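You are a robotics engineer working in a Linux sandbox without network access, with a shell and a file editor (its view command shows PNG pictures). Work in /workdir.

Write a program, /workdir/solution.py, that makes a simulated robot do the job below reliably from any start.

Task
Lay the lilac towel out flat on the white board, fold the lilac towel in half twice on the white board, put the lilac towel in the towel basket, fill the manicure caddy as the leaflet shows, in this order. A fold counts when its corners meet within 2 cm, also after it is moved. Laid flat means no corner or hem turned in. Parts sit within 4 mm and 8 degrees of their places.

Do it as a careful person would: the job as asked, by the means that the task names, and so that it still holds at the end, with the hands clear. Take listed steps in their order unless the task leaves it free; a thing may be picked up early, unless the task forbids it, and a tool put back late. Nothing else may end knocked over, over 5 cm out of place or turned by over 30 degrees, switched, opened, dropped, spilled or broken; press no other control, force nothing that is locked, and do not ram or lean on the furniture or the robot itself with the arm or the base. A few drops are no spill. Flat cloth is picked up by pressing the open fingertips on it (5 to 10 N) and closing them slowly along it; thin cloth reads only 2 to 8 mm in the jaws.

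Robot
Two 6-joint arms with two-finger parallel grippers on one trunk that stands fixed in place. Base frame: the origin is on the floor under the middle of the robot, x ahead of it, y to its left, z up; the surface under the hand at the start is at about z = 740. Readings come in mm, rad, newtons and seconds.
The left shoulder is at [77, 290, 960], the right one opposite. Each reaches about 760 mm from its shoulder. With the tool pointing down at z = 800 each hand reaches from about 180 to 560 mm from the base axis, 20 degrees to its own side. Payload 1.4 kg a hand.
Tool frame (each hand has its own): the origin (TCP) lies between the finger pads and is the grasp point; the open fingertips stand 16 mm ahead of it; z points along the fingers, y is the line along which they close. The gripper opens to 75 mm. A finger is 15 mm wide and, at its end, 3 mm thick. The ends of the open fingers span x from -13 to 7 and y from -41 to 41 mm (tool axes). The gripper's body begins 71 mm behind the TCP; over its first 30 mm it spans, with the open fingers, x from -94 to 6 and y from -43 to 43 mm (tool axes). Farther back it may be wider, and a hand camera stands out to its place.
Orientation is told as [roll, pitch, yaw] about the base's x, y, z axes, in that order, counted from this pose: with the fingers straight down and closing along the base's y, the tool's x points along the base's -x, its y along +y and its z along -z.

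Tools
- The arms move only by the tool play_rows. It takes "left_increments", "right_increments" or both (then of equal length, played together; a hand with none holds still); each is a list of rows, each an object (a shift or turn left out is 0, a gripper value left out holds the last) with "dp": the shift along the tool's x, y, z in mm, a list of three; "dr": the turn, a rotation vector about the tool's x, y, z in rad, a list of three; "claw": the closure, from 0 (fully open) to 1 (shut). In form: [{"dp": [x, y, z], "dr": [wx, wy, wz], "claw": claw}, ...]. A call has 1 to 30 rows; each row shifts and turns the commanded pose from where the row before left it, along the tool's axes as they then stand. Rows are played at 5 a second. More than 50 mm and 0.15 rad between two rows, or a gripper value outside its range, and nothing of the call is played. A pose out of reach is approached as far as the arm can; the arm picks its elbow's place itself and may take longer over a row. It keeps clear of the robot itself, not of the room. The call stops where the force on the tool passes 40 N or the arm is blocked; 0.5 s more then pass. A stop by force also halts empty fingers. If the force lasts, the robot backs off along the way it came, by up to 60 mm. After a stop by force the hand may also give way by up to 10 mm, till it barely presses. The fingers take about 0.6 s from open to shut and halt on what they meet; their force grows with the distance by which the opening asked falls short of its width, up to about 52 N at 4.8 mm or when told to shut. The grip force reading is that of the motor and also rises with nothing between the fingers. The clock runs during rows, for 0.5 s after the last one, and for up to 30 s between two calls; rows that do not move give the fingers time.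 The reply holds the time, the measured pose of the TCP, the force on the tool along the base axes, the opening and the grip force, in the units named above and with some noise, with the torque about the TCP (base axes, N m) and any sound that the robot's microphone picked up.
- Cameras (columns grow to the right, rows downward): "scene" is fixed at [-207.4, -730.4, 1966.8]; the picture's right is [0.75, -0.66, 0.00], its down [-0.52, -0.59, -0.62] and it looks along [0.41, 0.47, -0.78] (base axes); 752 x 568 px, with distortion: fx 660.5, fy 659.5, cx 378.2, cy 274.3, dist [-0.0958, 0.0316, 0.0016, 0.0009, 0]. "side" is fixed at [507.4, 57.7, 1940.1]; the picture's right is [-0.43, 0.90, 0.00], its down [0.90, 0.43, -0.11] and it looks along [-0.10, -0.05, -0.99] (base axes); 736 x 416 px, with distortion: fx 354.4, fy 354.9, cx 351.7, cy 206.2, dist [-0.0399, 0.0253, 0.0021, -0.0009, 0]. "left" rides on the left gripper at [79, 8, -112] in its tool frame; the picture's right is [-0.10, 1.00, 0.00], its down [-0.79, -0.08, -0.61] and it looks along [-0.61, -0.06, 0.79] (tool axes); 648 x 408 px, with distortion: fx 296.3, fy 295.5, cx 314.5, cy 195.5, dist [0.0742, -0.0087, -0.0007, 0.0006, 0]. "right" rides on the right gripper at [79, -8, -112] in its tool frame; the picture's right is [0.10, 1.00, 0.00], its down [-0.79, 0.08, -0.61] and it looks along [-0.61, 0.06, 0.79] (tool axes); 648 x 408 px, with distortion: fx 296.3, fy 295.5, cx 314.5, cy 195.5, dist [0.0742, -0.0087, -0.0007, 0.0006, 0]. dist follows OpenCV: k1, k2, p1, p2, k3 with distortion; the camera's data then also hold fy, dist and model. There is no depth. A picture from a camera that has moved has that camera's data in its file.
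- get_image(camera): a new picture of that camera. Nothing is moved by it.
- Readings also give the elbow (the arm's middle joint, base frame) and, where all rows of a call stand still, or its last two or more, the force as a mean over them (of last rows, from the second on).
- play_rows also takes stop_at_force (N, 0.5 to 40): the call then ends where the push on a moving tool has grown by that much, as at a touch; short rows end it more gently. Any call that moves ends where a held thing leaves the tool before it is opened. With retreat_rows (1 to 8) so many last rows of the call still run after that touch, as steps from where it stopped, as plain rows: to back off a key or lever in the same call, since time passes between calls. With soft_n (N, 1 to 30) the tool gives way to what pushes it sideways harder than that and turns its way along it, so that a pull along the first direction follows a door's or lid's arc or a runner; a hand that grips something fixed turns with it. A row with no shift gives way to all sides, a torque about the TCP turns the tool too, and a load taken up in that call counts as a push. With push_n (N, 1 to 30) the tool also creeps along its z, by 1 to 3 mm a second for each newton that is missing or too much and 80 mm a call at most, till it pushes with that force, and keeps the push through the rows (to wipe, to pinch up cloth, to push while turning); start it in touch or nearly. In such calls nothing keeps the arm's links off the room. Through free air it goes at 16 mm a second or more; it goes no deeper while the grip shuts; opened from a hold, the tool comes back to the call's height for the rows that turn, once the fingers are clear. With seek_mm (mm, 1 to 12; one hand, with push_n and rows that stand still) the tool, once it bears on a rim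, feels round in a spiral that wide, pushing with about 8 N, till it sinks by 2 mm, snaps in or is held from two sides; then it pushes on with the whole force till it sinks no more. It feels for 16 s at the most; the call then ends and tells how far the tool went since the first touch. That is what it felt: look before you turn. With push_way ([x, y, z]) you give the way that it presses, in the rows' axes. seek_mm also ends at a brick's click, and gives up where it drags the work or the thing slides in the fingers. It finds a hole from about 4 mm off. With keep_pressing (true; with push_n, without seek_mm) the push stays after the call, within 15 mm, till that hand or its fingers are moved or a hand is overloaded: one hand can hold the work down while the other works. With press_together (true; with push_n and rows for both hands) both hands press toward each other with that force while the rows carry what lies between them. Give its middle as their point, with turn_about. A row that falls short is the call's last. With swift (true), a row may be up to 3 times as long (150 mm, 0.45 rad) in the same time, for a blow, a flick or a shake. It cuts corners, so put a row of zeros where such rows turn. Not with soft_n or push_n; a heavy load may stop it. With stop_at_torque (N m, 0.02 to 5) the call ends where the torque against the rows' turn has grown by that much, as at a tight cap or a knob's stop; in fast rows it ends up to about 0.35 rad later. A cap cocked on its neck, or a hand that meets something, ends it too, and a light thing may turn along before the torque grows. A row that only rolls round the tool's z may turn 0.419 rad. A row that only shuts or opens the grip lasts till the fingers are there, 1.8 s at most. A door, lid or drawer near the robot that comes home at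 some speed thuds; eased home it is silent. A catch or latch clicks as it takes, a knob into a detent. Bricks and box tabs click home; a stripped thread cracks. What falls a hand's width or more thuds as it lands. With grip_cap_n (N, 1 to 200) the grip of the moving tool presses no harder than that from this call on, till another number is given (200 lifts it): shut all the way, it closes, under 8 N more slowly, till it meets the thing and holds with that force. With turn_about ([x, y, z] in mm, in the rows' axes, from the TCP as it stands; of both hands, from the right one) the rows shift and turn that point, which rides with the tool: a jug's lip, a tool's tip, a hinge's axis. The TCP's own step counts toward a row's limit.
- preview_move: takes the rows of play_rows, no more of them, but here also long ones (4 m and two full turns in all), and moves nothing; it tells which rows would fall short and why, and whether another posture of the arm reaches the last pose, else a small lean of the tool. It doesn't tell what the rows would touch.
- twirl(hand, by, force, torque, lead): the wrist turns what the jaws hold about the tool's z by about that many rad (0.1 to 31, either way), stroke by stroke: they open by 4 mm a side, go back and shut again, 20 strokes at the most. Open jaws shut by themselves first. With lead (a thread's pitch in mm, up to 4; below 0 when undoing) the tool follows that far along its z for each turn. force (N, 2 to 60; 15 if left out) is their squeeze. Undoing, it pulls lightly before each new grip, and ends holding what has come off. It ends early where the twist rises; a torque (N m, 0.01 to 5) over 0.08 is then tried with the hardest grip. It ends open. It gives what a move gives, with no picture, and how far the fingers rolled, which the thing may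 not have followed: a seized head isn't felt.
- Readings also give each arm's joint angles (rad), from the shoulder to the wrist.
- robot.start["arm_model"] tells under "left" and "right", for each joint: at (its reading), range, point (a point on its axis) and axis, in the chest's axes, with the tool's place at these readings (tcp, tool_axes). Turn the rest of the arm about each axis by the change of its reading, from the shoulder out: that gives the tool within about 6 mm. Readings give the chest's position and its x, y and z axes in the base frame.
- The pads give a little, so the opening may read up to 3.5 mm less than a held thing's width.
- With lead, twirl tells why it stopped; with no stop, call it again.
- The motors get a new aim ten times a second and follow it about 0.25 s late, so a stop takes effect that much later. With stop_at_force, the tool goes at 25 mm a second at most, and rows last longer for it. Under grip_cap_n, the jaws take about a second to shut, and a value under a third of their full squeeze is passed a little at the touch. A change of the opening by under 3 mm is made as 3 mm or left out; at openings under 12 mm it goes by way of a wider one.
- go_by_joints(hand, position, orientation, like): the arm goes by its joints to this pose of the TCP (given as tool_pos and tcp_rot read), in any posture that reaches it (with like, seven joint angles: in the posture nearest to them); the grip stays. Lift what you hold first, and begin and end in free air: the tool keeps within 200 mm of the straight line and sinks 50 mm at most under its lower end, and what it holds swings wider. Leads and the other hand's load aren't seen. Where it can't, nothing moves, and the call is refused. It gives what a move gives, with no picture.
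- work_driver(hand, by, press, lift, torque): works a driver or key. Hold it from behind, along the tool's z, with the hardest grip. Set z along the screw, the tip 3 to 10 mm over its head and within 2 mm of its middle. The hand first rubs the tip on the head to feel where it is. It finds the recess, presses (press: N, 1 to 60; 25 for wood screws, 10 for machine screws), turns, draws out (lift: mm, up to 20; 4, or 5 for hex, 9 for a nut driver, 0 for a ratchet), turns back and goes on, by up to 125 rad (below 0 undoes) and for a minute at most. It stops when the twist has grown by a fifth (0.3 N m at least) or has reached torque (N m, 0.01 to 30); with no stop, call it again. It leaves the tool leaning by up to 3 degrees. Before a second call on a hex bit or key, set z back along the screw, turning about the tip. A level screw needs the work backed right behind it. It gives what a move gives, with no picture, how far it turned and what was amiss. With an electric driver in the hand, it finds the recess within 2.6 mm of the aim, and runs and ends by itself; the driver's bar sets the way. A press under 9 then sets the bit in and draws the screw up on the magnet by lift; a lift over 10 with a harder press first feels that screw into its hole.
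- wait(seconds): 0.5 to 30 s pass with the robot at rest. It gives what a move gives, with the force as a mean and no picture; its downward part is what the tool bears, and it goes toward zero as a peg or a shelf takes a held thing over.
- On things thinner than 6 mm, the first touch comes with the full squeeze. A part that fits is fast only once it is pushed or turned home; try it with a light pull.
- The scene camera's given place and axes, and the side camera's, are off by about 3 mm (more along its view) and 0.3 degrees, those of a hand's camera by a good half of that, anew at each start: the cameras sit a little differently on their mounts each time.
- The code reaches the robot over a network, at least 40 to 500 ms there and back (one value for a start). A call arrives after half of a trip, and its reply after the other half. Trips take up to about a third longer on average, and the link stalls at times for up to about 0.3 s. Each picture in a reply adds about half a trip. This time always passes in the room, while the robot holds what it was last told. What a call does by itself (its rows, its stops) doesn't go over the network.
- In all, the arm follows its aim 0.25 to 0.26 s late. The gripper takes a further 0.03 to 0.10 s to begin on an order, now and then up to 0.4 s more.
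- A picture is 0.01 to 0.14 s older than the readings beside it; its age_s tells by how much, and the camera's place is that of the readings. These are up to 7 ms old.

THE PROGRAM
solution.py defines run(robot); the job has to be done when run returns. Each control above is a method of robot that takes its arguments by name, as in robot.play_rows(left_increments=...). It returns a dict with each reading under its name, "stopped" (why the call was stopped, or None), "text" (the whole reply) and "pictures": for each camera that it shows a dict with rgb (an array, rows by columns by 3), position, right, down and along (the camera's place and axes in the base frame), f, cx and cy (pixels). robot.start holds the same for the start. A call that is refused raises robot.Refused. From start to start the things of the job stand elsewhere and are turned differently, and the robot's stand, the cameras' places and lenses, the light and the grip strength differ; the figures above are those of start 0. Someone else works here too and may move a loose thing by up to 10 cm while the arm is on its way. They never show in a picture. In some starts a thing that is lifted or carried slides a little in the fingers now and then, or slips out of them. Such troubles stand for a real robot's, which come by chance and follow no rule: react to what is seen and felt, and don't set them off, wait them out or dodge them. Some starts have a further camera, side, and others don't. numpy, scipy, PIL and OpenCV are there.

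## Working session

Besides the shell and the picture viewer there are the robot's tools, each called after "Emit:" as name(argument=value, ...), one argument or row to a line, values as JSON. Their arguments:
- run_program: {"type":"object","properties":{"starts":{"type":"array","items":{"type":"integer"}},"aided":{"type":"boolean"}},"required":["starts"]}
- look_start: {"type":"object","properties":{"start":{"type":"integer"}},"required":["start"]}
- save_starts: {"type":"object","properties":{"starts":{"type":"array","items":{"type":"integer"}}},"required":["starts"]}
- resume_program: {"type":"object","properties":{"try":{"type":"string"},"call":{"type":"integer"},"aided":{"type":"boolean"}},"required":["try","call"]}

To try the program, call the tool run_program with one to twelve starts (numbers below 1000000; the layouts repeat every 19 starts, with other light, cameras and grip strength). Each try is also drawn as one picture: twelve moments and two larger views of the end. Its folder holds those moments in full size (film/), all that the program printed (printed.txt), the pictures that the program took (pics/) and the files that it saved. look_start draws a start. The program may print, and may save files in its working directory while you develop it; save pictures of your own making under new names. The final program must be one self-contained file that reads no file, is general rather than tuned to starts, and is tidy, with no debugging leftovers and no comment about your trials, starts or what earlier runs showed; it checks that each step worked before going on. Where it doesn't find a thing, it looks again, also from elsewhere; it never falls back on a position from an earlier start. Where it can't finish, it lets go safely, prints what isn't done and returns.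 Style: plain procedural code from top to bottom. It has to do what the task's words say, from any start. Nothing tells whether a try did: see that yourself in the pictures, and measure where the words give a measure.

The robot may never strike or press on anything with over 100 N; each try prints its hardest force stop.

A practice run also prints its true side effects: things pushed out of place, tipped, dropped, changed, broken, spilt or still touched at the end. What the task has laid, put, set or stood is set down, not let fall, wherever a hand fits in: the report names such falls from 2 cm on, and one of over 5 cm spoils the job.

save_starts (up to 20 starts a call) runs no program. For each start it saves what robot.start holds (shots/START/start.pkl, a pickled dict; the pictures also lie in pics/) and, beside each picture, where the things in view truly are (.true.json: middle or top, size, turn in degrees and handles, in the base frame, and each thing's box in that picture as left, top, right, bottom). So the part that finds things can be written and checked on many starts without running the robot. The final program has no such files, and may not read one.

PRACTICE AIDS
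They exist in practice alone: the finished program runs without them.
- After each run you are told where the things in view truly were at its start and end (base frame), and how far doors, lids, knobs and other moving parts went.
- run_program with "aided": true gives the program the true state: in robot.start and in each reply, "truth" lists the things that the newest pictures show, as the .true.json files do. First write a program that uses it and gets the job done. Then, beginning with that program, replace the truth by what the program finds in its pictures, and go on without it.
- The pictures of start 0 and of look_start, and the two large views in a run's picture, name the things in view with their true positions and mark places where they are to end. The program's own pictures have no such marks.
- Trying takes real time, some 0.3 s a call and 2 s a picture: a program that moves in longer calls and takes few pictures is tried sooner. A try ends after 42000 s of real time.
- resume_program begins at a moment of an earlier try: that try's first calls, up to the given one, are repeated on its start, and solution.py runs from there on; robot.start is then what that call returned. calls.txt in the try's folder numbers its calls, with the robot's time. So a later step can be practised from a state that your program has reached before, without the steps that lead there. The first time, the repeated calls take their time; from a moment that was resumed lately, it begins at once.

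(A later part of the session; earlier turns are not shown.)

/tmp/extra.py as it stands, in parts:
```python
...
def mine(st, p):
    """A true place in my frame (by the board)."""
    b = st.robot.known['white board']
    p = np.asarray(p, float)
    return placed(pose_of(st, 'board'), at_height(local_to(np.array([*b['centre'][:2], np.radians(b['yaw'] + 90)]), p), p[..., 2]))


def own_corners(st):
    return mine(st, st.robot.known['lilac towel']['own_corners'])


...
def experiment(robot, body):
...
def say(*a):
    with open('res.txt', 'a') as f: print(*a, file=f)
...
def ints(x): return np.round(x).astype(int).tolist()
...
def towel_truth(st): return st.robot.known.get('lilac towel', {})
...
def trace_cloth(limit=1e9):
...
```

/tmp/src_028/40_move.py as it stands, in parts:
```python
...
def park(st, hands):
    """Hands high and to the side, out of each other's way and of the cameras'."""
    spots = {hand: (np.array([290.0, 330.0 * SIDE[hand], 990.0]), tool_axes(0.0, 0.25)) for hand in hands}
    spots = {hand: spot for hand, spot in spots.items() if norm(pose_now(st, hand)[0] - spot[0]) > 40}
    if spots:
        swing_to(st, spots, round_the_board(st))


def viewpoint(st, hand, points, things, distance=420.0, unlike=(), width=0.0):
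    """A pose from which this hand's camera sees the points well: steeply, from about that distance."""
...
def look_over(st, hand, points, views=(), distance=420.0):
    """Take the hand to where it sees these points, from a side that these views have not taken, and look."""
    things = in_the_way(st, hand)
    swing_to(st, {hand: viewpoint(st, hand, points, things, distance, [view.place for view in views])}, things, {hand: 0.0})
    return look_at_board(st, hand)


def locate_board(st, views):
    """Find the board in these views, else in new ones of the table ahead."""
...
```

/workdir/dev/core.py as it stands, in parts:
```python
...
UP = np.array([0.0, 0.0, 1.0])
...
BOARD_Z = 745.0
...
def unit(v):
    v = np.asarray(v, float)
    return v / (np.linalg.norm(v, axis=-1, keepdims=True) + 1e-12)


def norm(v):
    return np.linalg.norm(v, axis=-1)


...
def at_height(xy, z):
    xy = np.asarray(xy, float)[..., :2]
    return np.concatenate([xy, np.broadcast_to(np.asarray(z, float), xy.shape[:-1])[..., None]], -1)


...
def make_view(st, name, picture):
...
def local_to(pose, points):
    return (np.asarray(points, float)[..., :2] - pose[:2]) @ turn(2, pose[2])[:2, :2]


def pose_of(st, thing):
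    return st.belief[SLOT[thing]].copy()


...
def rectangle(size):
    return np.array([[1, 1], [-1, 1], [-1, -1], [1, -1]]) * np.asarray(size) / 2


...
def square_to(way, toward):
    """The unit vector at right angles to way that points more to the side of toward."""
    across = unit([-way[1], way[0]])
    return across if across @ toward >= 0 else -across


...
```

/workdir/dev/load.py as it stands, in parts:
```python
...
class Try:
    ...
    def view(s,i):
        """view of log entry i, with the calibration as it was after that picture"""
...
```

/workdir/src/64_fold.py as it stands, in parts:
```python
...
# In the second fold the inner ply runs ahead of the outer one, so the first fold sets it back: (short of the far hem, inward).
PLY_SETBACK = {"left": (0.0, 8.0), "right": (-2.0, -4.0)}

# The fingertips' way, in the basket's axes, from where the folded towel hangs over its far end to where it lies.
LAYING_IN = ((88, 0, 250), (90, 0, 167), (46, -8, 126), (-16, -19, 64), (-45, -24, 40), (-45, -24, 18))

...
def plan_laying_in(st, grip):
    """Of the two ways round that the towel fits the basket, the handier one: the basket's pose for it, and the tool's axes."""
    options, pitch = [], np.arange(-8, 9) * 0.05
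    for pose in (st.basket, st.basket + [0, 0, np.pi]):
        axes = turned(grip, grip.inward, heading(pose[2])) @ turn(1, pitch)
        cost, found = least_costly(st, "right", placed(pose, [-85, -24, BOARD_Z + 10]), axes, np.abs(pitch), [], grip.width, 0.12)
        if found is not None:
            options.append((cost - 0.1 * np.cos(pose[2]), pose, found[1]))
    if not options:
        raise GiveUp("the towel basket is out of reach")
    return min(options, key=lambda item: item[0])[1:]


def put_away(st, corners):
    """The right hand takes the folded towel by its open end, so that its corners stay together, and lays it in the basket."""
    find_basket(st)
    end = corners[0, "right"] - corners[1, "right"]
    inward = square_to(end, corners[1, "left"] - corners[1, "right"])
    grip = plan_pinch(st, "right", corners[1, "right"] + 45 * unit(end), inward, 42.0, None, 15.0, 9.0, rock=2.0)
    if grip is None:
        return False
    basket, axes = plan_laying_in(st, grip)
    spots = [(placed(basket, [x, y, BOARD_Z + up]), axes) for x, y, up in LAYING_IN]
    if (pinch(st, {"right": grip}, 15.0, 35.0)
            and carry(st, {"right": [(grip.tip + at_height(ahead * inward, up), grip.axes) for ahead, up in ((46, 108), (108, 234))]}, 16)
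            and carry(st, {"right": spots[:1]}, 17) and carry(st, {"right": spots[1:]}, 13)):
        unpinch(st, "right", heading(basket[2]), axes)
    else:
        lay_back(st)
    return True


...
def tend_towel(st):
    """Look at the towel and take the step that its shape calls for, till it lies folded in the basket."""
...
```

View /workdir/runs/029_start191/film.png

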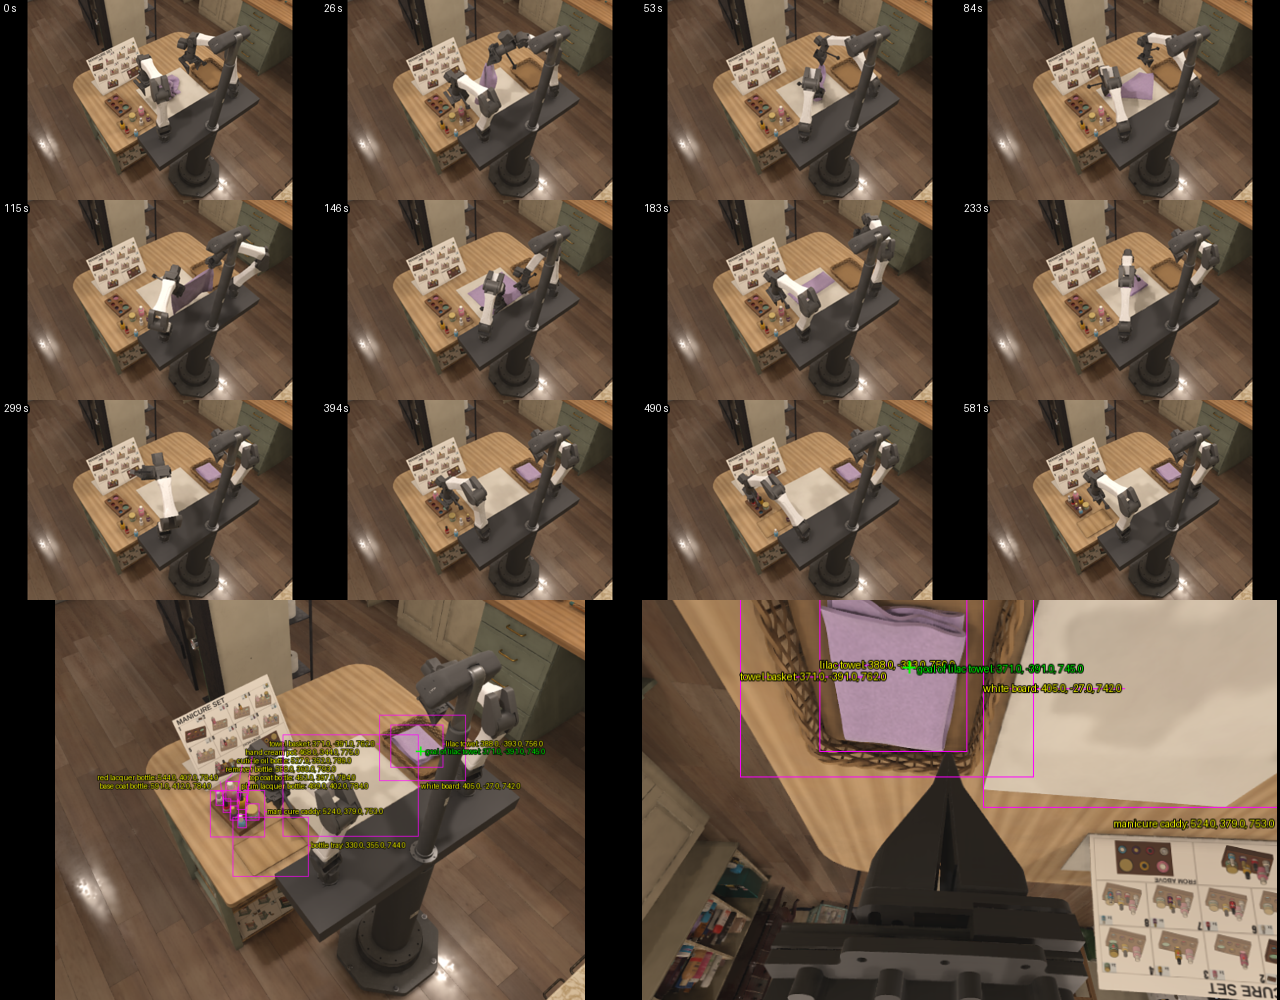

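```bash
cd /workdir; cat dev/blind.py; cat dev/t75.py; cat dev/t76.py; cat src/50_outline.py
```

```text
# views of an unlogged try, rebuilt from its pictures
from load import *
class Blind:
    def __init__(s,d):
        s.d=d; s.k=k=int(d.split('_start')[-1]); s.start=pickle.load(open(f'/workdir/shots/{k}/start.pkl','rb')); s.st=st=start_state(SimpleNamespace(start=s.start))
        files=sorted(glob.glob(d+'/pics/*.png'),key=lambda f:int(os.path.basename(f).split('_')[0])); s.files=[f for f in files if not os.path.basename(f).startswith('000')]
        s.times=[float(l.split()[1]) for l in open(d+'/calls.txt') if 'get_image' in l]
        b=[t for c in ('scene','left','right') for t in json.load(open(f'/workdir/shots/{k}/pics/000_{c}.true.json'))['things'] if t['name']=='white board' and 'centre' in t][0]
        set_pose(st,'board',[*b['centre'][:2],np.radians(b['yaw']+90)],5.0)
        st.reply=dict(s.start)
        for h in HANDS:
            st.reply[h+'_tool_pos']=[290,330*SIDE[h],990]; st.reply[h+'_tcp_rot']=[0,-0.25,0]; st.reply[h+'_grip_width']=0.0
    def views(s):
        st=s.st
        for f,t in zip(s.files,s.times):
            c=f[:-4].split('_')[-1]
            if c not in HANDS: continue
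            p=json.load(open(f[:-4]+'.json')); p['rgb']=cv2.imread(f)[:,:,::-1].copy()
            v=make_view(st,c,p); loosen(st,'board',0.5); r=register(st,v,'board',board_edges,(28,12,5,3),40)
            v=r or v; v.t=t; v.file=f; v.ok=r is not None
            yield v
from blind import *
import core
for k in sys.argv[2:]:
    B=Blind(f'/workdir/runs/{sys.argv[1]}_start{k}'); st=B.st; ims=[]
    for v in B.views():
        if v.tool[2]<930: continue
        tw=towel_map(st,v)
        if tw.area<12000: continue
        e,real=outline(tw)
        if real.mean()<0.8: continue
        b=pose_of(st,'board'); m=tw.grid[tw.mask].mean(0); txt=''
        stage=int(np.argmin([abs(np.log(tw.area/np.prod(s[0]))) for s in SHAPES]))
        inb=local_to(b,m)[1]<-280
        pose=np.r_[m,b[2]+np.pi/2] if inb else b
        t2=towel_map(st,v,SHAPES[stage][1]); e2=outline(t2)[0]; f=four_corners(e2,pose) if len(e2)>=80 else None
        if f is not None:
            fl=flaws_of(t2,*f,stage,pose,BOARD_SIZE+16); bad={a:x for a,x in fl.items() if x>=1}
            txt='%d '%stage+(' '.join('%s%.2f'%(a[:2],x) for a,x in bad.items()) if len(bad)<4 else 'x') + ('OK' if not bad else '')+(' L%.0f'%(fl['long']*187) if stage==2 else '')
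        im=ortho(v,np.r_[m if inb else b[:2],0],748,2.6,(210,260))[0]
        cv2.putText(im,'%.0f %s'%(v.t,v.name[0]),(2,13),0,0.45,(0,0,220),1); cv2.putText(im,txt,(2,156),0,0.42,(200,0,0),1); ims.append(im)
    mont(ims,f'/workdir/v/b{k}.png',8,200,162)
from blind import *
ims=[]
for d in sorted(glob.glob(f'/workdir/runs/{sys.argv[1]}_start*')):
    B=Blind(d); st=B.st; last=-99; prev=None; tp=-999
    kb=[t for k in (B.k,B.k%19) for f in glob.glob(f'/workdir/shots/{k}/pics/000_*.true.json') for t in json.load(open(f))['things'] if t['name']=='towel basket' and 'centre' in t][0]
    for v in B.views():
        if v.tool[2]<930 or v.name!='right': continue
        tw=towel_map(st,v,762)
        if not 17000<tw.area<36000: continue
        m=tw.grid[tw.mask].mean(0); b=pose_of(st,'board')
        if local_to(b,m)[1]>-280:
            if v.t-tp>25: prev=(v,m)
            tp=v.t; continue
        if v.t-last>100 and prev:
            for w,c,yaw in ((prev[0],prev[1],b[2]+np.pi/2),(v,np.array(kb['centre'][:2]),np.radians(kb['yaw']+90))):
                g=placed([*c,yaw],level_grid((-135,-110),(135,110),1.1,762)); im=np.ascontiguousarray(sample(w.rgb,project(w,g))[...,::-1].astype(np.uint8))
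                cv2.putText(im,'%d %.0f'%(B.k,w.t),(2,14),0,0.5,(0,0,220),1); ims.append(im)
        last=v.t
h,w=ims[0].shape[:2]; mont(ims,'/workdir/v/m1.png',8,w,h); print(len(ims))
# ---------------------------------------------------------------- seeing the towel

TOWEL_LONG, TOWEL_SHORT = 366.0, 274.0
CLOTH_Z = 748.0
CELL = 2.0

# Flat, halved and quartered: the outline's sides, its height, and the length beyond which one half overhangs the other.
SHAPES = (((TOWEL_SHORT + 3, TOWEL_LONG + 3), CLOTH_Z, 400.0), ((140.0, TOWEL_LONG), 753.0, 400.0), ((143.0, 186.0), 762.0, 187.0))


def towel_map(st, view, z=CLOTH_Z):
    """The towel as this view shows it on a level about the board: its mask, what is in sight, and its shading."""
    middle = pose_of(st, "board")[:2]
    grid = level_grid(middle - (320, 600), middle + (320, 380), CELL, z)
    pixels = project(view, grid)
    colours = sample(view.soft, pixels)
    seen = in_sight(view, pixels) & (unit(view.place - grid)[..., 2] > 0.35)
    score = cv2.GaussianBlur(lilac(colours), (0, 0), 0.7)
    cool = seen & (warmth(colours) < 0.45)
    near = cool & (np.abs(grid[..., 0] - middle[0]) < 220) & (grid[..., 1] < middle[1] + 230)
    mask = np.zeros(seen.shape, bool)
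    if (score[near] > 0.2).sum() > 200:
        cloth = np.median(score[near & (score > 0.16)])
        labels, count = ndimage.label(ndimage.binary_opening(cool & (score > cloth - 0.17)))
        sizes = ndimage.sum(near, labels, np.arange(1, count + 1))
        mask = ndimage.binary_fill_holes(np.isin(labels, 1 + np.flatnonzero(sizes > 0.2 * sizes.max(initial=0))))
    return SimpleNamespace(grid=grid[..., :2], mask=mask, seen=seen, shade=np.log(colours.sum(-1) + 1), view=view,
                           area=mask.sum() * CELL ** 2)


def read_map(towel, layer, points):
    return sample(layer, ((np.asarray(points)[..., :2] - towel.grid[0, 0]) / CELL)[..., ::-1])


def outline(towel):
    """Points 2 mm apart round the towel, counterclockwise, and which of them are true edge, not the end of sight."""
    fine = cv2.resize(cv2.GaussianBlur(towel.mask.astype(np.float32), (0, 0), 0.6), None, fx=2, fy=2) > 0.4
    contours = cv2.findContours(fine.astype(np.uint8), cv2.RETR_EXTERNAL, cv2.CHAIN_APPROX_NONE)[0]
    if not contours:
        return np.zeros((0, 2)), np.zeros(0, bool)
    points = towel.grid[0, 0] + (max(contours, key=len)[:, 0, ::-1] - 0.5) * CELL / 2
    points = ndimage.gaussian_filter1d(points, 1.5, axis=0, mode="wrap")
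    if cv2.contourArea(points.astype(np.float32), True) < 0:
        points = points[::-1]
    run = np.r_[0, np.cumsum(norm(np.diff(points, axis=0)))]
    points = np.stack([np.interp(np.arange(0, run[-1], 2.0), run, column) for column in points.T], -1)
    return points, read_map(towel, ndimage.binary_erosion(towel.seen, iterations=2), points) > 0.9


def fit_line(points):
    middle = points.mean(0)
    way = np.linalg.svd(points - middle, full_matrices=False)[2][0]
    return middle, way * np.sign(way @ (points[-1] - points[0]))


def cross(a, b):
    return a[..., 0] * b[..., 1] - a[..., 1] * b[..., 0]


def towel_corners(towel):
    """The outline's corners: place, the ways and straight lengths of the two sides, and how like a hem's corner each is."""
    points, real = outline(towel)
    if len(points) < 80:
        return []
    ahead, behind = np.roll(points, -13, 0) - points, np.roll(points, 13, 0) - points
    angle = (bearing(behind) - bearing(ahead)) % (2 * np.pi)
    corners = []
    for index in np.flatnonzero((angle == ndimage.minimum_filter1d(angle, 19, mode="wrap")) & (angle < 2.35) & real):
        lines, lengths = [], []
        for sense in (1, -1):
            chosen = (index + sense * np.arange(4, min(200, len(points) // 2))) % len(points)
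            side, count = points[chosen], 12
            while count < len(side) and real[chosen[count]]:
                middle, way = fit_line(side[:count + 1])
                if np.abs(cross(side[:count + 1] - middle, way)).max() > 2.2 + 0.022 * count:
                    break
                count += 3
            lines.append((fit_line(side[:min(count, 28)]), fit_line(side[:count])[1]))
            lengths.append(2.0 * count + 6 if real[chosen[:9]].all() else 0.0)
        ((a, a_way), a_far), ((b, b_way), b_far) = lines
        place = a + a_way * cross(b - a, b_way) / (cross(a_way, b_way) + 1e-9)
        blunt = norm(points - place).min()
        if blunt > 14:
            place = points[index]
        opening = (bearing(b_way) - bearing(a_way)) % (2 * np.pi)
        inside = place + np.arange(7, 46, 2.0)[:, None, None] * a_way + np.arange(7, 46, 2.0)[None, :, None] * b_way
        rough = np.percentile(norm(np.stack(np.gradient(read_map(towel, towel.shade, inside), 2.0), -1)), 95)
        flaws = ((opening - np.pi / 2) / 0.2) ** 2 + (max(blunt - 3, 0) / 4) ** 2 + (max(rough - 0.004, 0) / 0.008) ** 2
        flaws += sum((max(75 - length, 0) / 35) ** 2 for length in lengths)
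        corners.append(SimpleNamespace(place=place, sides=np.array([a_far, b_far]), lengths=np.array(lengths), opening=opening,
                                       inward=unit(a_way + b_way), like=1 / (1 + flaws)))
    return corners


def corner_near(towel, place, within):
    """The place of the outline's corner that is nearest to this one, or None."""
    places = [corner.place for corner in towel_corners(towel) if corner.opening > 1.0 and norm(corner.place - place) < within]
    return min(places, key=lambda found: norm(found - place), default=None)


def corner_from_above(st, hand, place, sides):
    """Where two sides of the halved towel meet near this place, by a look down on it. sides: their ways from the corner.

    From beyond a side, the lower ply makes the outline; from within, the upper one.
    """
    view = look_over(st, hand, at_height(place + (rectangle((110, 110)) + 25) @ sides, BOARD_Z), distance=300.0)
    for along, across in (sides, sides[::-1]):
        edge, real = outline(towel_map(st, view, CLOTH_Z + 11 * ((view.place[:2] - place) @ across > 0)))
        local = (edge[real] - place) @ np.linalg.inv([along, across])
        beside = local[(np.abs(local[:, 0] - 55) < 25) & (np.abs(local[:, 1]) < 35), 1]
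        if len(beside) > 12:
            place = place + np.median(beside) * across
    return place


def see_towel(st, tries=3):
    """A map of the whole towel, from further places if the first picture does not show all of it."""
    views, best, points, misses = [], (0.0, None), board_points(st), 0
    for hand in ("right", "left", "right", "left") if tries else ():
        park(st, [OTHER[hand]])
        loosen(st, "board", 1.0)
        view = look_over(st, hand, points, views)
        views.append(view)
        misses = (misses + 1) * (not st.board_seen)
        if misses == 2:
            locate_board(st, views)
            return see_towel(st, tries - 1)
        if misses and best[1] is None:
            continue
        towel = towel_map(st, view)
        if towel.area < 12000:
            points = board_points(st) - [0, 300 * (hand == "left"), 0]
            continue
        edge, real = outline(towel)
        best = max(best, (real.mean(), towel), key=lambda item: item[0])
        if best[0] > 0.98:
            break
        points = at_height(edge.mean(0) + (edge[::8] - edge.mean(0)) * 1.3, CLOTH_Z)
    if best[1] is None:
        raise GiveUp("the towel is not to be seen")
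    return best[1]


def four_corners(edge, pose):
    """Where the sides of a roughly square outline meet, and the points of those sides; or None."""
    tips = [(local_to(pose, edge) @ way).argmax() for way in rectangle((2, 2))]
    sides = [edge[np.arange(a, b + len(edge) * (b < a)) % len(edge)] for a, b in zip(tips, np.roll(tips, -1))]
    if min(map(len, sides)) < 40:
        return None
    places = []
    for before, after in zip(sides[-1:] + sides[:-1], sides):
        (a, a_way), (b, b_way) = fit_line(before[-40:-6]), fit_line(after[6:40])
        places.append(a + a_way * cross(b - a, b_way) / (cross(a_way, b_way) + 1e-9))
    return np.array(places), sides


def flaws_of(towel, places, sides, stage, pose, room):
    """How far an outline is from the shape of this stage, lying squarely within this room; 1 is the limit for each."""
    size, z, longest = SHAPES[stage]
    ends, eye = np.roll(places, -1, 0), towel.view.place
    spans = local_to(pose, places) - local_to(pose, ends)
    slant = abs((eye[:2] - places.mean(0)) @ heading(pose[2] + np.pi / 2)) / (eye[2] - z)
    furrows = (ndimage.grey_closing(towel.shade, 7) - towel.shade)[ndimage.distance_transform_edt(towel.mask) > 19]
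    return {"creased": (furrows > 0.13).sum() / 25,
            "area": abs(towel.area / np.prod(size) - 1) * size[0] / 13,
            "size": np.abs(norm(spans) - np.tile(size, 2)).max() / 21,
            "long": (norm(spans[1::2]).mean() - 9 * slant) / longest,
            "skew": abs(norm(places[0] - places[2]) - norm(places[1] - places[3])) / 42,
            "blunt": max(norm(side[0] - place) for side, place in zip(sides, places)) / 16,
            "bent": max(np.abs(cross(side - a, unit(b - a))).max() for side, a, b in zip(sides, places, ends)) / 18,
            "turned": np.abs(spans[1::2, 0]).max() / size[1] / 0.2,
            "off": (2 * np.abs(local_to(pose, np.concatenate(sides))) / room).max()}


def as_rectangle(st, view, stage, pose, room=BOARD_SIZE + 16):
    """The towel's corners by (far, hand), if it shows as the smooth rectangle that it is after so many folds; else None."""
    towel = towel_map(st, view, SHAPES[stage][1])
    edge = outline(towel)[0]
    found = four_corners(edge, pose) if len(edge) >= 80 else None
    if found is None or max(flaws_of(towel, *found, stage, pose, room).values()) >= 1:
        return None
    return dict(zip(((1, "left"), (0, "left"), (0, "right"), (1, "right")), found[0]))
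```

```bash
cd /workdir; cat dev/t70.py; python3 dev/t70.py 028 'snap basket above'; grep -n "def look_over" -A45 src/40_move.py
```

```text
from load import *
# stack crops: t70.py RUN 'snap basket above'
run,tag=sys.argv[1:3]; ims=[]
for d in sorted(glob.glob(f'/workdir/runs/{run}_start*')):
    T=Try(d); L=T.L
    for j in T.shots:
        if L[j]['tag']!=tag: continue
        v=T.view(j); c=T.corners(j); box=T.mine(j,L[j]['truth']['lilac towel']['corners'])[:,:2]; m=box.mean(0)
        ways=unit(box-np.roll(box,1,0)); a=ways[norm(box-np.roll(box,1,0)).argmax()]; a=a*np.sign(a@(m-c[:,:2].mean(0)))
        pose=np.r_[m,bearing(a)]; g=placed(pose,level_grid((-125,-100),(125,100),0.8,765)); im=sample(v.rgb,project(v,g))[...,::-1]
        im=np.clip((im-np.median(im[120:200,90:160].reshape(-1,3),0))*2.2+150,0,255).astype(np.uint8).copy()
        for p in c:
            q=(local_to(pose,on_level(v,project(v,p),765))+(125,100))/0.8
            cv2.circle(im,(int(q[1]),int(q[0])),2,[(255,0,0),(0,160,0),(0,200,255),(0,0,255)][int((c[:,2]<p[2]).sum())],-1)
        cv2.putText(im,'%d %d'%(T.k,norm(c[:,None,:2]-c[None,:,:2]).max()),(3,305),0,0.6,(0,0,200),2); ims.append(im)
h,w=ims[0].shape[:2]; mont(ims,'/workdir/v/m1.png',5,w,h)
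300:def look_over(st, hand, points, views=(), distance=420.0):
301-    """Take the hand to where it sees these points, from a side that these views have not taken, and look."""
302-    things = in_the_way(st, hand)
303-    swing_to(st, {hand: viewpoint(st, hand, points, things, distance, [view.place for view in views])}, things, {hand: 0.0})
304-    return look_at_board(st, hand)
305-
306-
307-def locate_board(st, views):
308-    """Find the board in these views, else in new ones of the table ahead."""
309-    for hand, ahead in (("left", 400.0), ("right", 400.0), ("left", 540.0), ("right", 540.0), (None, None)):
310-        if find_board(st, views):
311-            fitted = [register(st, seat_camera(st, view), "board", board_edges, (28, 12, 5, 3), 40)
312-                      for view in views if view.name in HANDS]
313-            if any(fitted) or hand is None:
314-                return
315-        else:
316-            set_pose(st, "board", (ahead or 0.0, 0.0, 0.0), 100.0)
317-        if hand:
318-            park(st, HANDS)
319-            things = round_the_board(st)
320-            views = views + [look(st, "scene")]
321-            swing_to(st, {hand: viewpoint(st, hand, board_points(st), things)}, things, {hand: 0.0})
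322-            views.append(look(st, hand))
323-    raise GiveUp("the white board is not to be seen")
```

View /workdir/v/m1.png

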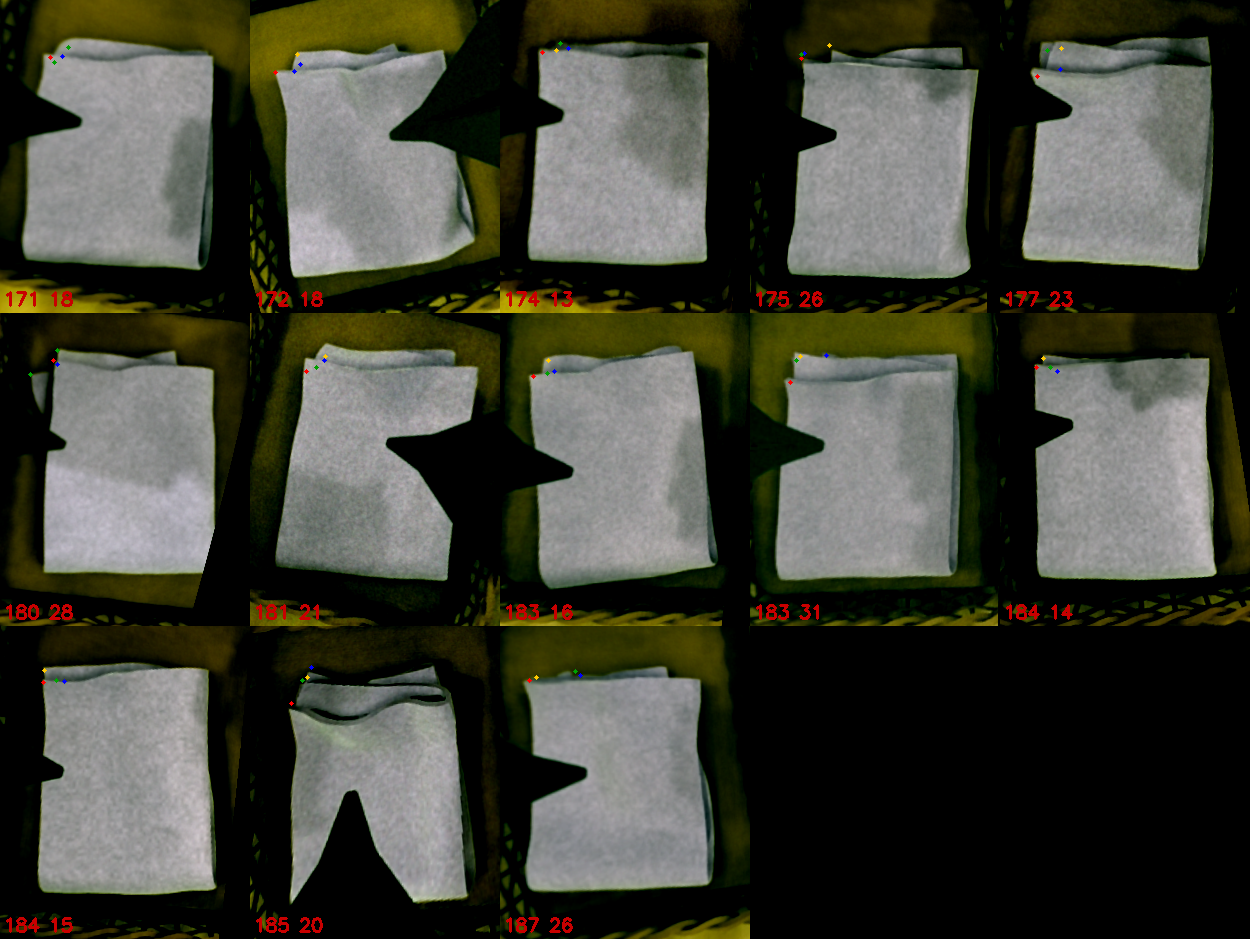

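```bash
cd /workdir; for d in runs/025_start* runs/028_start*; do echo -n "$d "; grep -m1 "put_away" $d/res.txt | grep -o "t=[0-9]*+[0-9]*" | tr '\n' ' '; echo; done; sed -n 255,299p src/40_move.py; cat dev/rig.py
```

```text
runs/025_start145 t=230+41 
runs/025_start146 
runs/025_start147 t=228+41 
runs/025_start148 t=592+41 
runs/025_start149 t=298+44 
runs/025_start150 t=214+42 
runs/025_start151 t=220+41 
runs/025_start152 t=246+44 
runs/025_start153 t=273+41 
runs/025_start154 t=230+42 
runs/025_start155 t=226+41 
runs/025_start156 t=233+43 
runs/028_start169 
runs/028_start171 t=388+47 
runs/028_start172 t=346+48 
runs/028_start174 t=410+41 
runs/028_start175 t=234+46 
runs/028_start177 t=224+42 
runs/028_start180 t=238+46 
runs/028_start181 t=238+46 
runs/028_start183 t=229+42 
runs/028_start184 t=240+47 
runs/028_start185 t=229+43 
runs/028_start187 t=512+46 


def park(st, hands):
    """Hands high and to the side, out of each other's way and of the cameras'."""
    spots = {hand: (np.array([290.0, 330.0 * SIDE[hand], 990.0]), tool_axes(0.0, 0.25)) for hand in hands}
    spots = {hand: spot for hand, spot in spots.items() if norm(pose_now(st, hand)[0] - spot[0]) > 40}
    if spots:
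        swing_to(st, spots, round_the_board(st))


def viewpoint(st, hand, points, things, distance=420.0, unlike=(), width=0.0):
    """A pose from which this hand's camera sees the points well: steeply, from about that distance."""
    random = np.random.default_rng(0)
    count, middle, own = 30000, points.mean(0), st.camera[hand]
    margin = cv2.erode(finger_mask(st, hand, width), np.ones((25, 25), np.uint8), borderValue=0)
    sight = unit(np.c_[random.normal(0, 0.6, (count, 2)), np.ones(count)])
    tried = np.c_[middle + sight * distance * random.uniform(0.7, 1.5, (count, 1)), random.uniform(-0.3, 0.9, count),
                  random.normal(0, 0.35, count), random.uniform(-1.8, 1.8, count)]
    for spread in (1.0, 1.0, 0.5, 0.0):
        camera = tried[:, :3]
        axes = tool_axes(azimuth(hand, camera), tried[:, 3]) @ turn(0, tried[:, 4]) @ turn(2, tried[:, 5])
        place = camera - axes @ own.place
        q = joints_to_read(st, hand, place, axes)
        fit = (joint_room(q) > 0.08) & (q[:, 2] > 0.8) & (place[:, 2] > 850)
        fit[fit] = clearance(place[fit], axes[fit], width, things) > 30
        if not fit.any():
            raise OutOfReach("no pose to look from")
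        place, axes, camera, q, tried = place[fit], axes[fit], camera[fit], q[fit], tried[fit]
        local, away = (points - place[:, None]) @ axes, camera[:, None] - points
        seen = sample(margin, project(own, local)) * ((local - own.place) @ own.axes[:, 2] > 50)
        seen *= past_shelf(camera[:, None], points)
        score = (4 * seen.mean(1) - np.arccos(unit(away)[..., 2]).mean(1)
                 - np.abs(np.log(norm(away).mean(1) / distance)) - 0.1 * norm(q - joints_now(st, hand)))
        for other in unlike:
            score -= 2.0 * np.exp(-(norm(unit(camera - middle) - unit(other - middle)) / 0.3) ** 2)
        best = tried[np.argsort(-score)[:40]]
        tried = np.repeat(best, 50, 0)
        tried = np.r_[best, tried + spread * random.normal(size=tried.shape) * [30, 30, 30, 0.1, 0.1, 0.2]]
    return place[score.argmax()], axes[score.argmax()]


def board_points(st):
    return placed(pose_of(st, "board"), level_grid((-200, -240), (201, 241), 80, BOARD_Z).reshape(-1, 3))




# ======== experiment rig (development only)
import os, pickle, time, copy, traceback
np.set_printoptions(precision=1, suppress=True, linewidth=200)
RUN = int(os.path.basename(os.getcwd()).split('_')[0]) if os.path.basename(os.getcwd())[0].isdigit() else int(os.environ.get('RUN', 0))
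START = int(os.getcwd().split('_start')[-1].split('_')[0]) if '_start' in os.getcwd() else 0


class Logged:
    def __init__(self, robot):
        self.robot, self.start, self.Refused, self.log, self.st, self.truth, self.tag = robot, robot.start, robot.Refused, [], None, robot.start.get('truth'), ''
        self.known = {}
        self.t0 = time.time()
        self.note(robot.start)

    def note(self, r):
        for t in r.get('truth') or []:
            if 'centre' in t: self.known[t['name']] = t

    def __getattr__(self, name):
        def call(**kw):
            r = getattr(self.robot, name)(**kw)
            self.note(r)
            keep = {k: v for k, v in r.items() if k not in ('pictures', 'truth')}
            keep['pictures'] = {c: {k: v for k, v in p.items() if k != 'rgb'} for c, p in (r.get('pictures') or {}).items()}
            self.log.append(dict(n=len(self.log) + 1, call=name, kw=kw, tag=self.tag, r=keep, real=time.time() - self.t0, truth=dict(self.known),
                                 aim=dict(self.st.aim) if self.st else None, belief=self.st.belief.copy() if self.st else None,
                                 doubt=self.st.doubt.astype(np.float32) if self.st and name == 'get_image' else None,
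                                 seen_at=dict(self.st.seen_at) if self.st else None))
            if r.get('stopped') or 'out of reach' in r.get('text', ''):
                say("   !! call", len(self.log), self.tag, r.get('stopped'), [l for l in r['text'].split(chr(10)) if 'reach' in l])
            return r
        return call

    def save(self):
        pickle.dump(self.log, open('log.pkl', 'wb'))


def mine(st, p):
    """A true place in my frame (by the board)."""
    b = st.robot.known['white board']
    p = np.asarray(p, float)
    return placed(pose_of(st, 'board'), at_height(local_to(np.array([*b['centre'][:2], np.radians(b['yaw'] + 90)]), p), p[..., 2]))


def own_corners(st):
    return mine(st, st.robot.known['lilac towel']['own_corners'])


def tell(st, tag, hands=()):
    st.robot.tag = tag
    t = st.robot.known.get('lilac towel', {})
    s = '%s #%d t=%.0f real=%.0f open=%s' % (tag, len(st.robot.log), st.reply['t'], time.time() - st.robot.t0, t.get('lies_open'))
    for h in hands:
        p, R = pose_now(st, h)
        s += ' | %s %s w=%.1f F=%s' % (h[0], p, st.reply[h + '_grip_width'], st.reply[h + '_force'])
        if t:
            c = (own_corners(st) - p) @ R
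            k = norm(c).argmin()
            s += ' corner%d in tool %s' % (k, c[k])
    say(s)


def resumed(robot):
    """The state that an earlier try had at the call from which this one goes on."""
    import glob
    here = robot.start
    for d in sorted(glob.glob('/workdir/runs/*_start%d' % START) + glob.glob('/workdir/runs/*_start%d_*' % START), reverse=True):
        if not os.path.exists(d + '/log.pkl') or os.path.samefile(d, '.'): continue
        L = pickle.load(open(d + '/log.pkl', 'rb'))
        for i, l in enumerate(L):
            r = l['r']
            if 't' in r and abs(r['t'] - here['t']) < 0.6 and all(norm(np.subtract(r[h + '_tool_pos'], here[h + '_tool_pos'])) < 1.5 for h in HANDS):
                say('resumed from', d, l['n'], r['t'], here['t'])
                first = pickle.load(open(d + '/start.pkl', 'rb'))
                st = start_state(SimpleNamespace(start=first))
                shots = [e for e in L if e['doubt'] is not None]
                st.doubt = ([e for e in shots if e['n'] > l['n']] or shots[-1:])[0]['doubt'].astype(float)
                st.robot, st.reply, st.belief, st.aim, st.seen_at = robot, here, l['belief'].copy(), dict(l['aim']), dict(l['seen_at'])
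                robot.known = {**l['truth'], **robot.known}
                return st, first
    raise SystemExit('no such moment')


def experiment(robot, body):
    robot = Logged(robot)
    if robot.start['t'] > 0.5:
        st, first = resumed(robot)
    else:
        st, first = start_state(robot), robot.start
    robot.st = st
    pickle.dump({k: ({c: {**p, 'rgb': np.zeros(p['rgb'].shape, np.uint8)} for c, p in v.items() if c in HANDS} if k == 'pictures' else v) for k, v in first.items()}, open('start.pkl', 'wb'))
    try:
        body(st)
    except Exception:
        say(traceback.format_exc())
    finally:
        robot.save()


def say(*a):
    with open('res.txt', 'a') as f: print(*a, file=f)
print_ = print



DEPTH = [0]
def trace(name, after=None, before=None):
    """Log each call of a function of the program."""
    inner = globals()[name]
    def outer(st, *a, **k):
        n0, t0, tag = len(st.robot.log), st.reply['t'], st.robot.tag
        label = ' '.join([name] + [x if isinstance(x, str) else x.name for x in a if isinstance(x, str) or hasattr(x, 'socket')])
        st.robot.tag = label
        if before: say('  ' * DEPTH[0] + '> ' + label, before(st, *a, **k))
        DEPTH[0] += 1
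        try: r = inner(st, *a, **k)
        finally: DEPTH[0] -= 1; st.robot.tag = tag
        try: extra = after(st, r, *a, **k) if after else r
        except Exception as e: extra = 'log failed %r' % e
        if extra != 'quiet': say('  ' * DEPTH[0] + label, '#%d-%d t=%.0f+%.0f' % (n0, len(st.robot.log), t0, st.reply['t'] - t0), extra)
        if DEPTH[0] <= 1: st.robot.save()
        return r
    globals()[name] = outer


def ints(x): return np.round(x).astype(int).tolist()
def r1(x): return np.round(x, 1).tolist()
NAMES={'remover':'remover bottle','cuticle oil':'cuticle oil bottle','hand cream':'hand cream pot','base coat':'base coat bottle','red lacquer':'red lacquer bottle','plum lacquer':'plum lacquer bottle','top coat':'top coat bottle'}
def true_foot(st,b):
    t=st.robot.known[NAMES[b.name]]; return np.array([*t['centre'][:2],t['centre'][2]-b.height/2])
def true_hole(st,b):
    c=st.robot.known['manicure caddy']; return placed([*c['centre'][:2],np.radians(c['yaw'])],at_height(b.socket,CADDY_Z))
def rel(st,b): return r1(true_foot(st,b)-true_hole(st,b)), st.robot.known[NAMES[b.name]]['tilt']


def trace_bottles():
    trace('locate_board', lambda st, r, v: r1(pose_of(st, 'board')[:2] - st.robot.known['white board']['centre'][:2]))
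    trace('survey_kit', lambda st, r: (r1(pose_of(st, 'caddy')[:2] - mine(st, st.robot.known['manicure caddy']['centre'])[:2]),
          [None if b.foot is None else int(norm((b.foot - mine(st, true_foot(st, b)))[:2])) for b in st.bottles]))
    trace('take_bottle', lambda st, r, b, p, t: (r, 'hold', p.hold, 'lean %.2f tilt %.1f' % (np.arccos(-p.take[2, 2]), p.tilt), st.reply['left_grip_width'], st.reply['left_grip_force']))
    trace('has_slid', lambda st, r, *a: 'SLID' if r else 'quiet')
    trace('follow_caddy', lambda st, r, b, p, *a: (bool(r), 'mid', r1(held_pose(st, p)[0] + b.height / 2 * (held_pose(st, p)[1] - UP) - socket_of(st, b, CADDY_Z)), 'true', rel(st, b)))
    trace('release_bottle', lambda st, r, b, p: 'quiet', lambda st, b, p: (r1(held_pose(st, p)[0] - socket_of(st, b, CADDY_Z)), rel(st, b)))
    trace('seat_bottle', lambda st, r, b, p: (r, rel(st, b)))
    trace('stand_bottle', lambda st, r, b, *a: rel(st, b))
    trace('in_socket', lambda st, r, b, v: 'quiet' if r else (len(v), rel(st, b)))
    trace('fill_socket', lambda st, r, b: '')
    trace('fill_caddy', lambda st, r: [rel(st, b) for b in st.bottles])


def towel_truth(st): return st.robot.known.get('lilac towel', {})
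def near_true(st, p):
    d = norm(own_corners(st)[:, :2] - np.asarray(p)[:2]); return '%d:%d' % (d.argmin(), d.min())
def in_tool(st, h):
    p, R = pose_now(st, h); c = (own_corners(st) - p) @ R; k = norm(c).argmin()
    return '%s w%.1f c%d%s' % (h[0], st.reply[h + '_grip_width'], k, ints(c[k]))
def on_board(st): return [ints(at_height(local_to(pose_of(st, 'board'), c), c[2] - BOARD_Z)) for c in own_corners(st)]
def gaps(st):
    c = own_corners(st); d = norm(c[:, None, :2] - c[None, :, :2]); e = norm(c[:, None] - c[None])
    return 'pairs %s spread %d (3d %d)' % (sorted(ints(np.sort(d, 1)[:, 1])), d.max(), e.max())
FLAWS = {}
_flaws_of = flaws_of
def flaws_of(*a):
    FLAWS.clear(); FLAWS.update(_flaws_of(*a)); return dict(FLAWS)
def flaws(st): return {k: round(float(v), 2) for k, v in FLAWS.items() if v >= (0.98 if k == 'long' else 0.9)}


class Late(Exception): pass


def trace_cloth(limit=1e9):
    def seen(st, r, *a):
        return 'open %s area %.2f' % (towel_truth(st).get('lies_open'), r.area / 100300), ['%.2f@%s' % (c.like, near_true(st, c.place)) for c in towel_corners(r) if c.like > 0.1]
    inner = globals()['see_towel']
    def limited(st, *a):
        if st.reply['t'] - st.robot.start['t'] > limit: raise Late()
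        return inner(st, *a)
    globals()['see_towel'] = limited
    trace('see_towel', seen)
    trace('shape_of', lambda st, r, towel, reached: (r and r[0], flaws(st), on_board(st)) if r or reached or towel.area > 90000 else 'quiet')
    trace('open_up', lambda st, r, t: 'quiet')
    trace('pinch', lambda st, r, grips, *a: (r, ['%s %.2f d%d' % (in_tool(st, h), getattr(g, 'sure', 1), g.depth) for h, g in grips.items()]))
    trace('draw_out', lambda st, r, h: (r, in_tool(st, h)))
    trace('second_corner', lambda st, r, h: r and '%.2f@%s' % (r.sure, near_true(st, r.edge)))
    trace('spread_out', lambda st, r: ('span %d' % r, [in_tool(st, h) for h in HANDS]))
    trace('lay_back', lambda st, r: '')
    trace('turn_round', lambda st, r, t, a: ('%.2f' % a, on_board(st)))
    trace('fold_over', lambda st, r, *a: (r, [in_tool(st, h) for h in st.grips], gaps(st)))
    for name in ('fold_forward', 'fold_across', 'put_away'): trace(name, lambda st, r, c: (r, gaps(st), on_board(st)))
    trace('find_basket', lambda st, r: r1(st.basket[:2] - mine(st, st.robot.known["towel basket"]['centre'])[:2]))
    trace('in_basket', lambda st, r: (r, flaws(st), gaps(st), ints(own_corners(st)[:, 2])))
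    trace('tend_towel', lambda st, r: 'TOWEL DONE')
```

```bash
cd /workdir; python3 - <<'E'
p='/workdir/src/64_fold.py'; s=open(p).read()
s=s.replace('{"left": (0.0, 8.0), "right": (-2.0, -4.0)}','{"left": (0.0, 12.0), "right": (-2.0, -12.0)}')
s=s.replace('corners[1, "right"] + 45 * unit(end)','corners[1, "right"] + 31 * unit(end)')
s=s.replace('((88, 0, 250), (90, 0, 167), (46, -8, 126), (-16, -19, 64), (-45, -24, 40), (-45, -24, 18))','((88, 0, 250), (90, 0, 170), (46, -13, 126), (-16, -30, 64), (-45, -38, 40), (-45, -38, 18))')
s=s.replace('[-85, -24, BOARD_Z + 10]','[-85, -38, BOARD_Z + 10]')
open(p,'w').write(s)
p='/workdir/src/40_move.py'; s=open(p).read()
s=s.replace('''def viewpoint(st, hand, points, things, distance=420.0, unlike=(), width=0.0):
    """A pose from which this hand's camera sees the points well: steeply, from about that distance."""''','''def viewpoint(st, hand, points, things, distance=420.0, unlike=(), side=UP, width=0.0):
    """A pose from which this hand's camera sees the points well: from about that side and distance."""''')
s=s.replace('np.arccos(unit(away)[..., 2]).mean(1)','np.arccos(unit(away) @ side).mean(1)')
s=s.replace('def look_over(st, hand, points, views=(), distance=420.0):','def look_over(st, hand, points, views=(), distance=420.0, side=UP):')
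s=s.replace('[view.place for view in views])}, things, {hand: 0.0})\n    return look_at_board','[view.place for view in views], side)}, things, {hand: 0.0})\n    return look_at_board')
open(p,'w').write(s)
E
grep -n "viewpoint(" src/*.py; diff -r /tmp/src_029 src
cat > dev/e17.py <<'E'
CAP = 330
trace_cloth(CAP)
def frame(st):
    c = own_corners(st); c = c[ORDER] if len(ORDER) == 4 else c
    box = mine(st, towel_truth(st)['corners'])[:, :2]; m = box.mean(0)
    ways = unit(box - np.roll(box, 1, 0)); lens = norm(box - np.roll(box, 1, 0)); a = ways[lens.argmax()]
    a = a * np.sign(a @ (m - c[:, :2].mean(0))); return c, a, square_to(a, c[:, :2].mean(0) - m)
def stack(st):
    c, a, b = frame(st)
    return 'STACK %d' % norm(c[:, None, :2] - c[None, :, :2]).max(), ints((c[1:, :2] - c[0, :2]) @ np.array([b, a]).T), ints(c[:, 2] - BOARD_Z)
ORDER = []
def snaps(st, tag):
    c, a, b = frame(st); keep = st.robot.tag; park(st, ['left'])
    for name, way in (('end', -a),):
        st.robot.tag = 'snap %s %s' % (tag, name)
        try: look_over(st, 'right', at_height(c[:, :2].mean(0) + (rectangle((90, 90)) + 15) @ np.array([a, -b]), BOARD_Z + 10), [], 230., unit(at_height(0.75 * way, 1.0)))
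        except OutOfReach: say('snap out of reach')
    st.robot.tag = keep
_fa = fold_across
def fold_across(st, corners):
    c = own_corners(st); l = local_to(pose_of(st, 'board'), c)
    right, left = [k for k in np.argsort(c[:, 2]) if l[k, 1] < 0], [k for k in np.argsort(c[:, 2]) if l[k, 1] >= 0]
    ORDER[:] = right + left[::-1]
    r = _fa(st, corners); say(*stack(st)); snaps(st, 'board'); return r
_pa = put_away
def put_away(st, corners):
    r = _pa(st, corners); say(*stack(st), 'box', ints(local_to(st.basket, mine(st, towel_truth(st)['corners'])))); return r
_ib = in_basket
def in_basket(st):
    r = _ib(st); snaps(st, 'basket'); return True
def body(st):
    locate_board(st, [make_view(st, n, p) for n, p in st.robot.start['pictures'].items()])
    try: tend_towel(st)
    except (Late, GiveUp) as e: say('cloth stopped', repr(e))
def run(robot): experiment(robot, body)
E
sh dev/mk.sh dev/e17.py; RUN=30 FLAT=1 timeout 500 python3 dev/fake.py 14 2>&1 | tail -20
```

```text
src/40_move.py:265:def viewpoint(st, hand, points, things, distance=420.0, unlike=(), side=UP, width=0.0):
src/40_move.py:303:    swing_to(st, {hand: viewpoint(st, hand, points, things, distance, [view.place for view in views], side)}, things, {hand: 0.0})
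src/40_move.py:321:            swing_to(st, {hand: viewpoint(st, hand, board_points(st), things)}, things, {hand: 0.0})
diff -r /tmp/src_029/40_move.py src/40_move.py
265,266c265,266
< def viewpoint(st, hand, points, things, distance=420.0, unlike=(), width=0.0):
<     """A pose from which this hand's camera sees the points well: steeply, from about that distance."""
---
> def viewpoint(st, hand, points, things, distance=420.0, unlike=(), side=UP, width=0.0):
>     """A pose from which this hand's camera sees the points well: from about that side and distance."""
286c286
<         score = (4 * seen.mean(1) - np.arccos(unit(away)[..., 2]).mean(1)
---
>         score = (4 * seen.mean(1) - np.arccos(unit(away) @ side).mean(1)
300c300
< def look_over(st, hand, points, views=(), distance=420.0):
---
> def look_over(st, hand, points, views=(), distance=420.0, side=UP):
303c303
<     swing_to(st, {hand: viewpoint(st, hand, points, things, distance, [view.place for view in views])}, things, {hand: 0.0})
---
>     swing_to(st, {hand: viewpoint(st, hand, points, things, distance, [view.place for view in views], side)}, things, {hand: 0.0})
diff -r /tmp/src_029/64_fold.py src/64_fold.py
4c4
< PLY_SETBACK = {"left": (0.0, 8.0), "right": (-2.0, -4.0)}
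---
> PLY_SETBACK = {"left": (0.0, 12.0), "right": (-2.0, -12.0)}
7c7
< LAYING_IN = ((88, 0, 250), (90, 0, 167), (46, -8, 126), (-16, -19, 64), (-45, -24, 40), (-45, -24, 18))
---
> LAYING_IN = ((88, 0, 250), (90, 0, 170), (46, -13, 126), (-16, -30, 64), (-45, -38, 40), (-45, -38, 18))
136c136
<         cost, found = least_costly(st, "right", placed(pose, [-85, -24, BOARD_Z + 10]), axes, np.abs(pitch), [], grip.width, 0.12)
---
>         cost, found = least_costly(st, "right", placed(pose, [-85, -38, BOARD_Z + 10]), axes, np.abs(pitch), [], grip.width, 0.12)
149c149
<     grip = plan_pinch(st, "right", corners[1, "right"] + 45 * unit(end), inward, 42.0, None, 15.0, 9.0, rock=2.0)
---
>     grip = plan_pinch(st, "right", corners[1, "right"] + 31 * unit(end), inward, 42.0, None, 15.0, 9.0, rock=2.0)
```

```bash
cd /workdir; grep -n "chdir\|mkdir\|res.txt" dev/fake.py; f=$(ls -t /tmp/*/res.txt /tmp/*/*/res.txt 2>/dev/null | head -1); echo $f; tail -22 $f | cut -c1-170
```

```text
4:k=int(sys.argv[1]); os.makedirs(f'/tmp/fake_start{k}',exist_ok=True); os.chdir(f'/tmp/fake_start{k}')
94:if os.path.exists('res.txt'): os.remove('res.txt')
/tmp/fake_start14/res.txt
  see_towel #0-3 t=0+5 ('open 1.0 area 0.99', ['1.00@1:2', '1.00@2:2', '0.96@3:3', '0.88@0:1'])
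  shape_of #3-3 t=5+0 (0, {}, [[-149, 172, 3], [-130, -187, 3], [149, -172, 3], [130, 187, 3]])
    pinch #3-12 t=5+16 (True, ['l w2.0 c0[25, -40, 34] 1.00 d39', 'r w2.0 c1[-10, -40, 41] 1.00 d39'])
    fold_over #12-21 t=22+12 (True, ['l w2.0 c0[30, -134, 15]', 'r w2.0 c1[-5, -137, 18]'], 'pairs [280, 280, 280, 280] spread 456 (3d 456)')
  fold_forward #3-23 t=5+33 (True, 'pairs [140, 140, 140, 140] spread 391 (3d 391)', [[-124, 177, 8], [-105, -189, 8], [35, -181, 8], [15, 184, 8]])
  see_towel #23-26 t=38+9 ('open 1.0 area 0.51', ['0.94@1:5', '1.00@2:4', '1.00@3:4', '1.00@0:5'])
  shape_of #26-26 t=48+0 (1, {}, [[-124, 177, 8], [-105, -189, 8], [35, -181, 8], [15, 184, 8]])
    pinch #29-37 t=55+16 (True, ['l w2.0 c0[70, 50, 5] 1.00 d55'])
    fold_over #37-48 t=71+20 (True, ['l w2.0 c2[-52, -126, 74]'], 'pairs [140, 140, 140, 140] spread 391 (3d 391)')
  fold_across #26-50 t=48+48 (True, 'pairs [143, 143, 143, 143] spread 234 (3d 234)', [[-118, -3, 17], [-108, -189, 17], [35, -181, 17], [25, 4, 17]])
STACK 234 [[-49, 134], [-224, 71], [-175, -64]] [17, 17, 17, 17]
  see_towel #53-55 t=102+4 ('open 1.0 area 0.28', ['1.00@1:16', '0.99@2:19', '1.00@3:23', '0.99@0:21'])
  shape_of #55-55 t=106+0 (2, {}, [[-118, -3, 17], [-108, -189, 17], [35, -181, 17], [25, 4, 17]])
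    find_basket #55-57 t=106+3 [2.6, 2.0]
    pinch #57-65 t=108+16 (True, ['r w2.0 c2[-61, -15, 3] 1.00 d42'])
  put_away #55-71 t=106+41 (True, 'pairs [143, 143, 143, 143] spread 234 (3d 234)', [[84, -301, 17], [-102, -310, 17], [-94, -453, 17], [91, -443, 17]])
STACK 234 [[134, -49], [71, -224], [-64, -175]] [17, 17, 17, 17] box [[153, 264], [159, 411], [-19, 462], [-25, 329]]
  in_basket #71-73 t=147+3 (True, {}, 'pairs [143, 143, 143, 143] spread 234 (3d 234)', [762, 762, 762, 762])
tend_towel #0-75 t=0+153 TOWEL DONE
```

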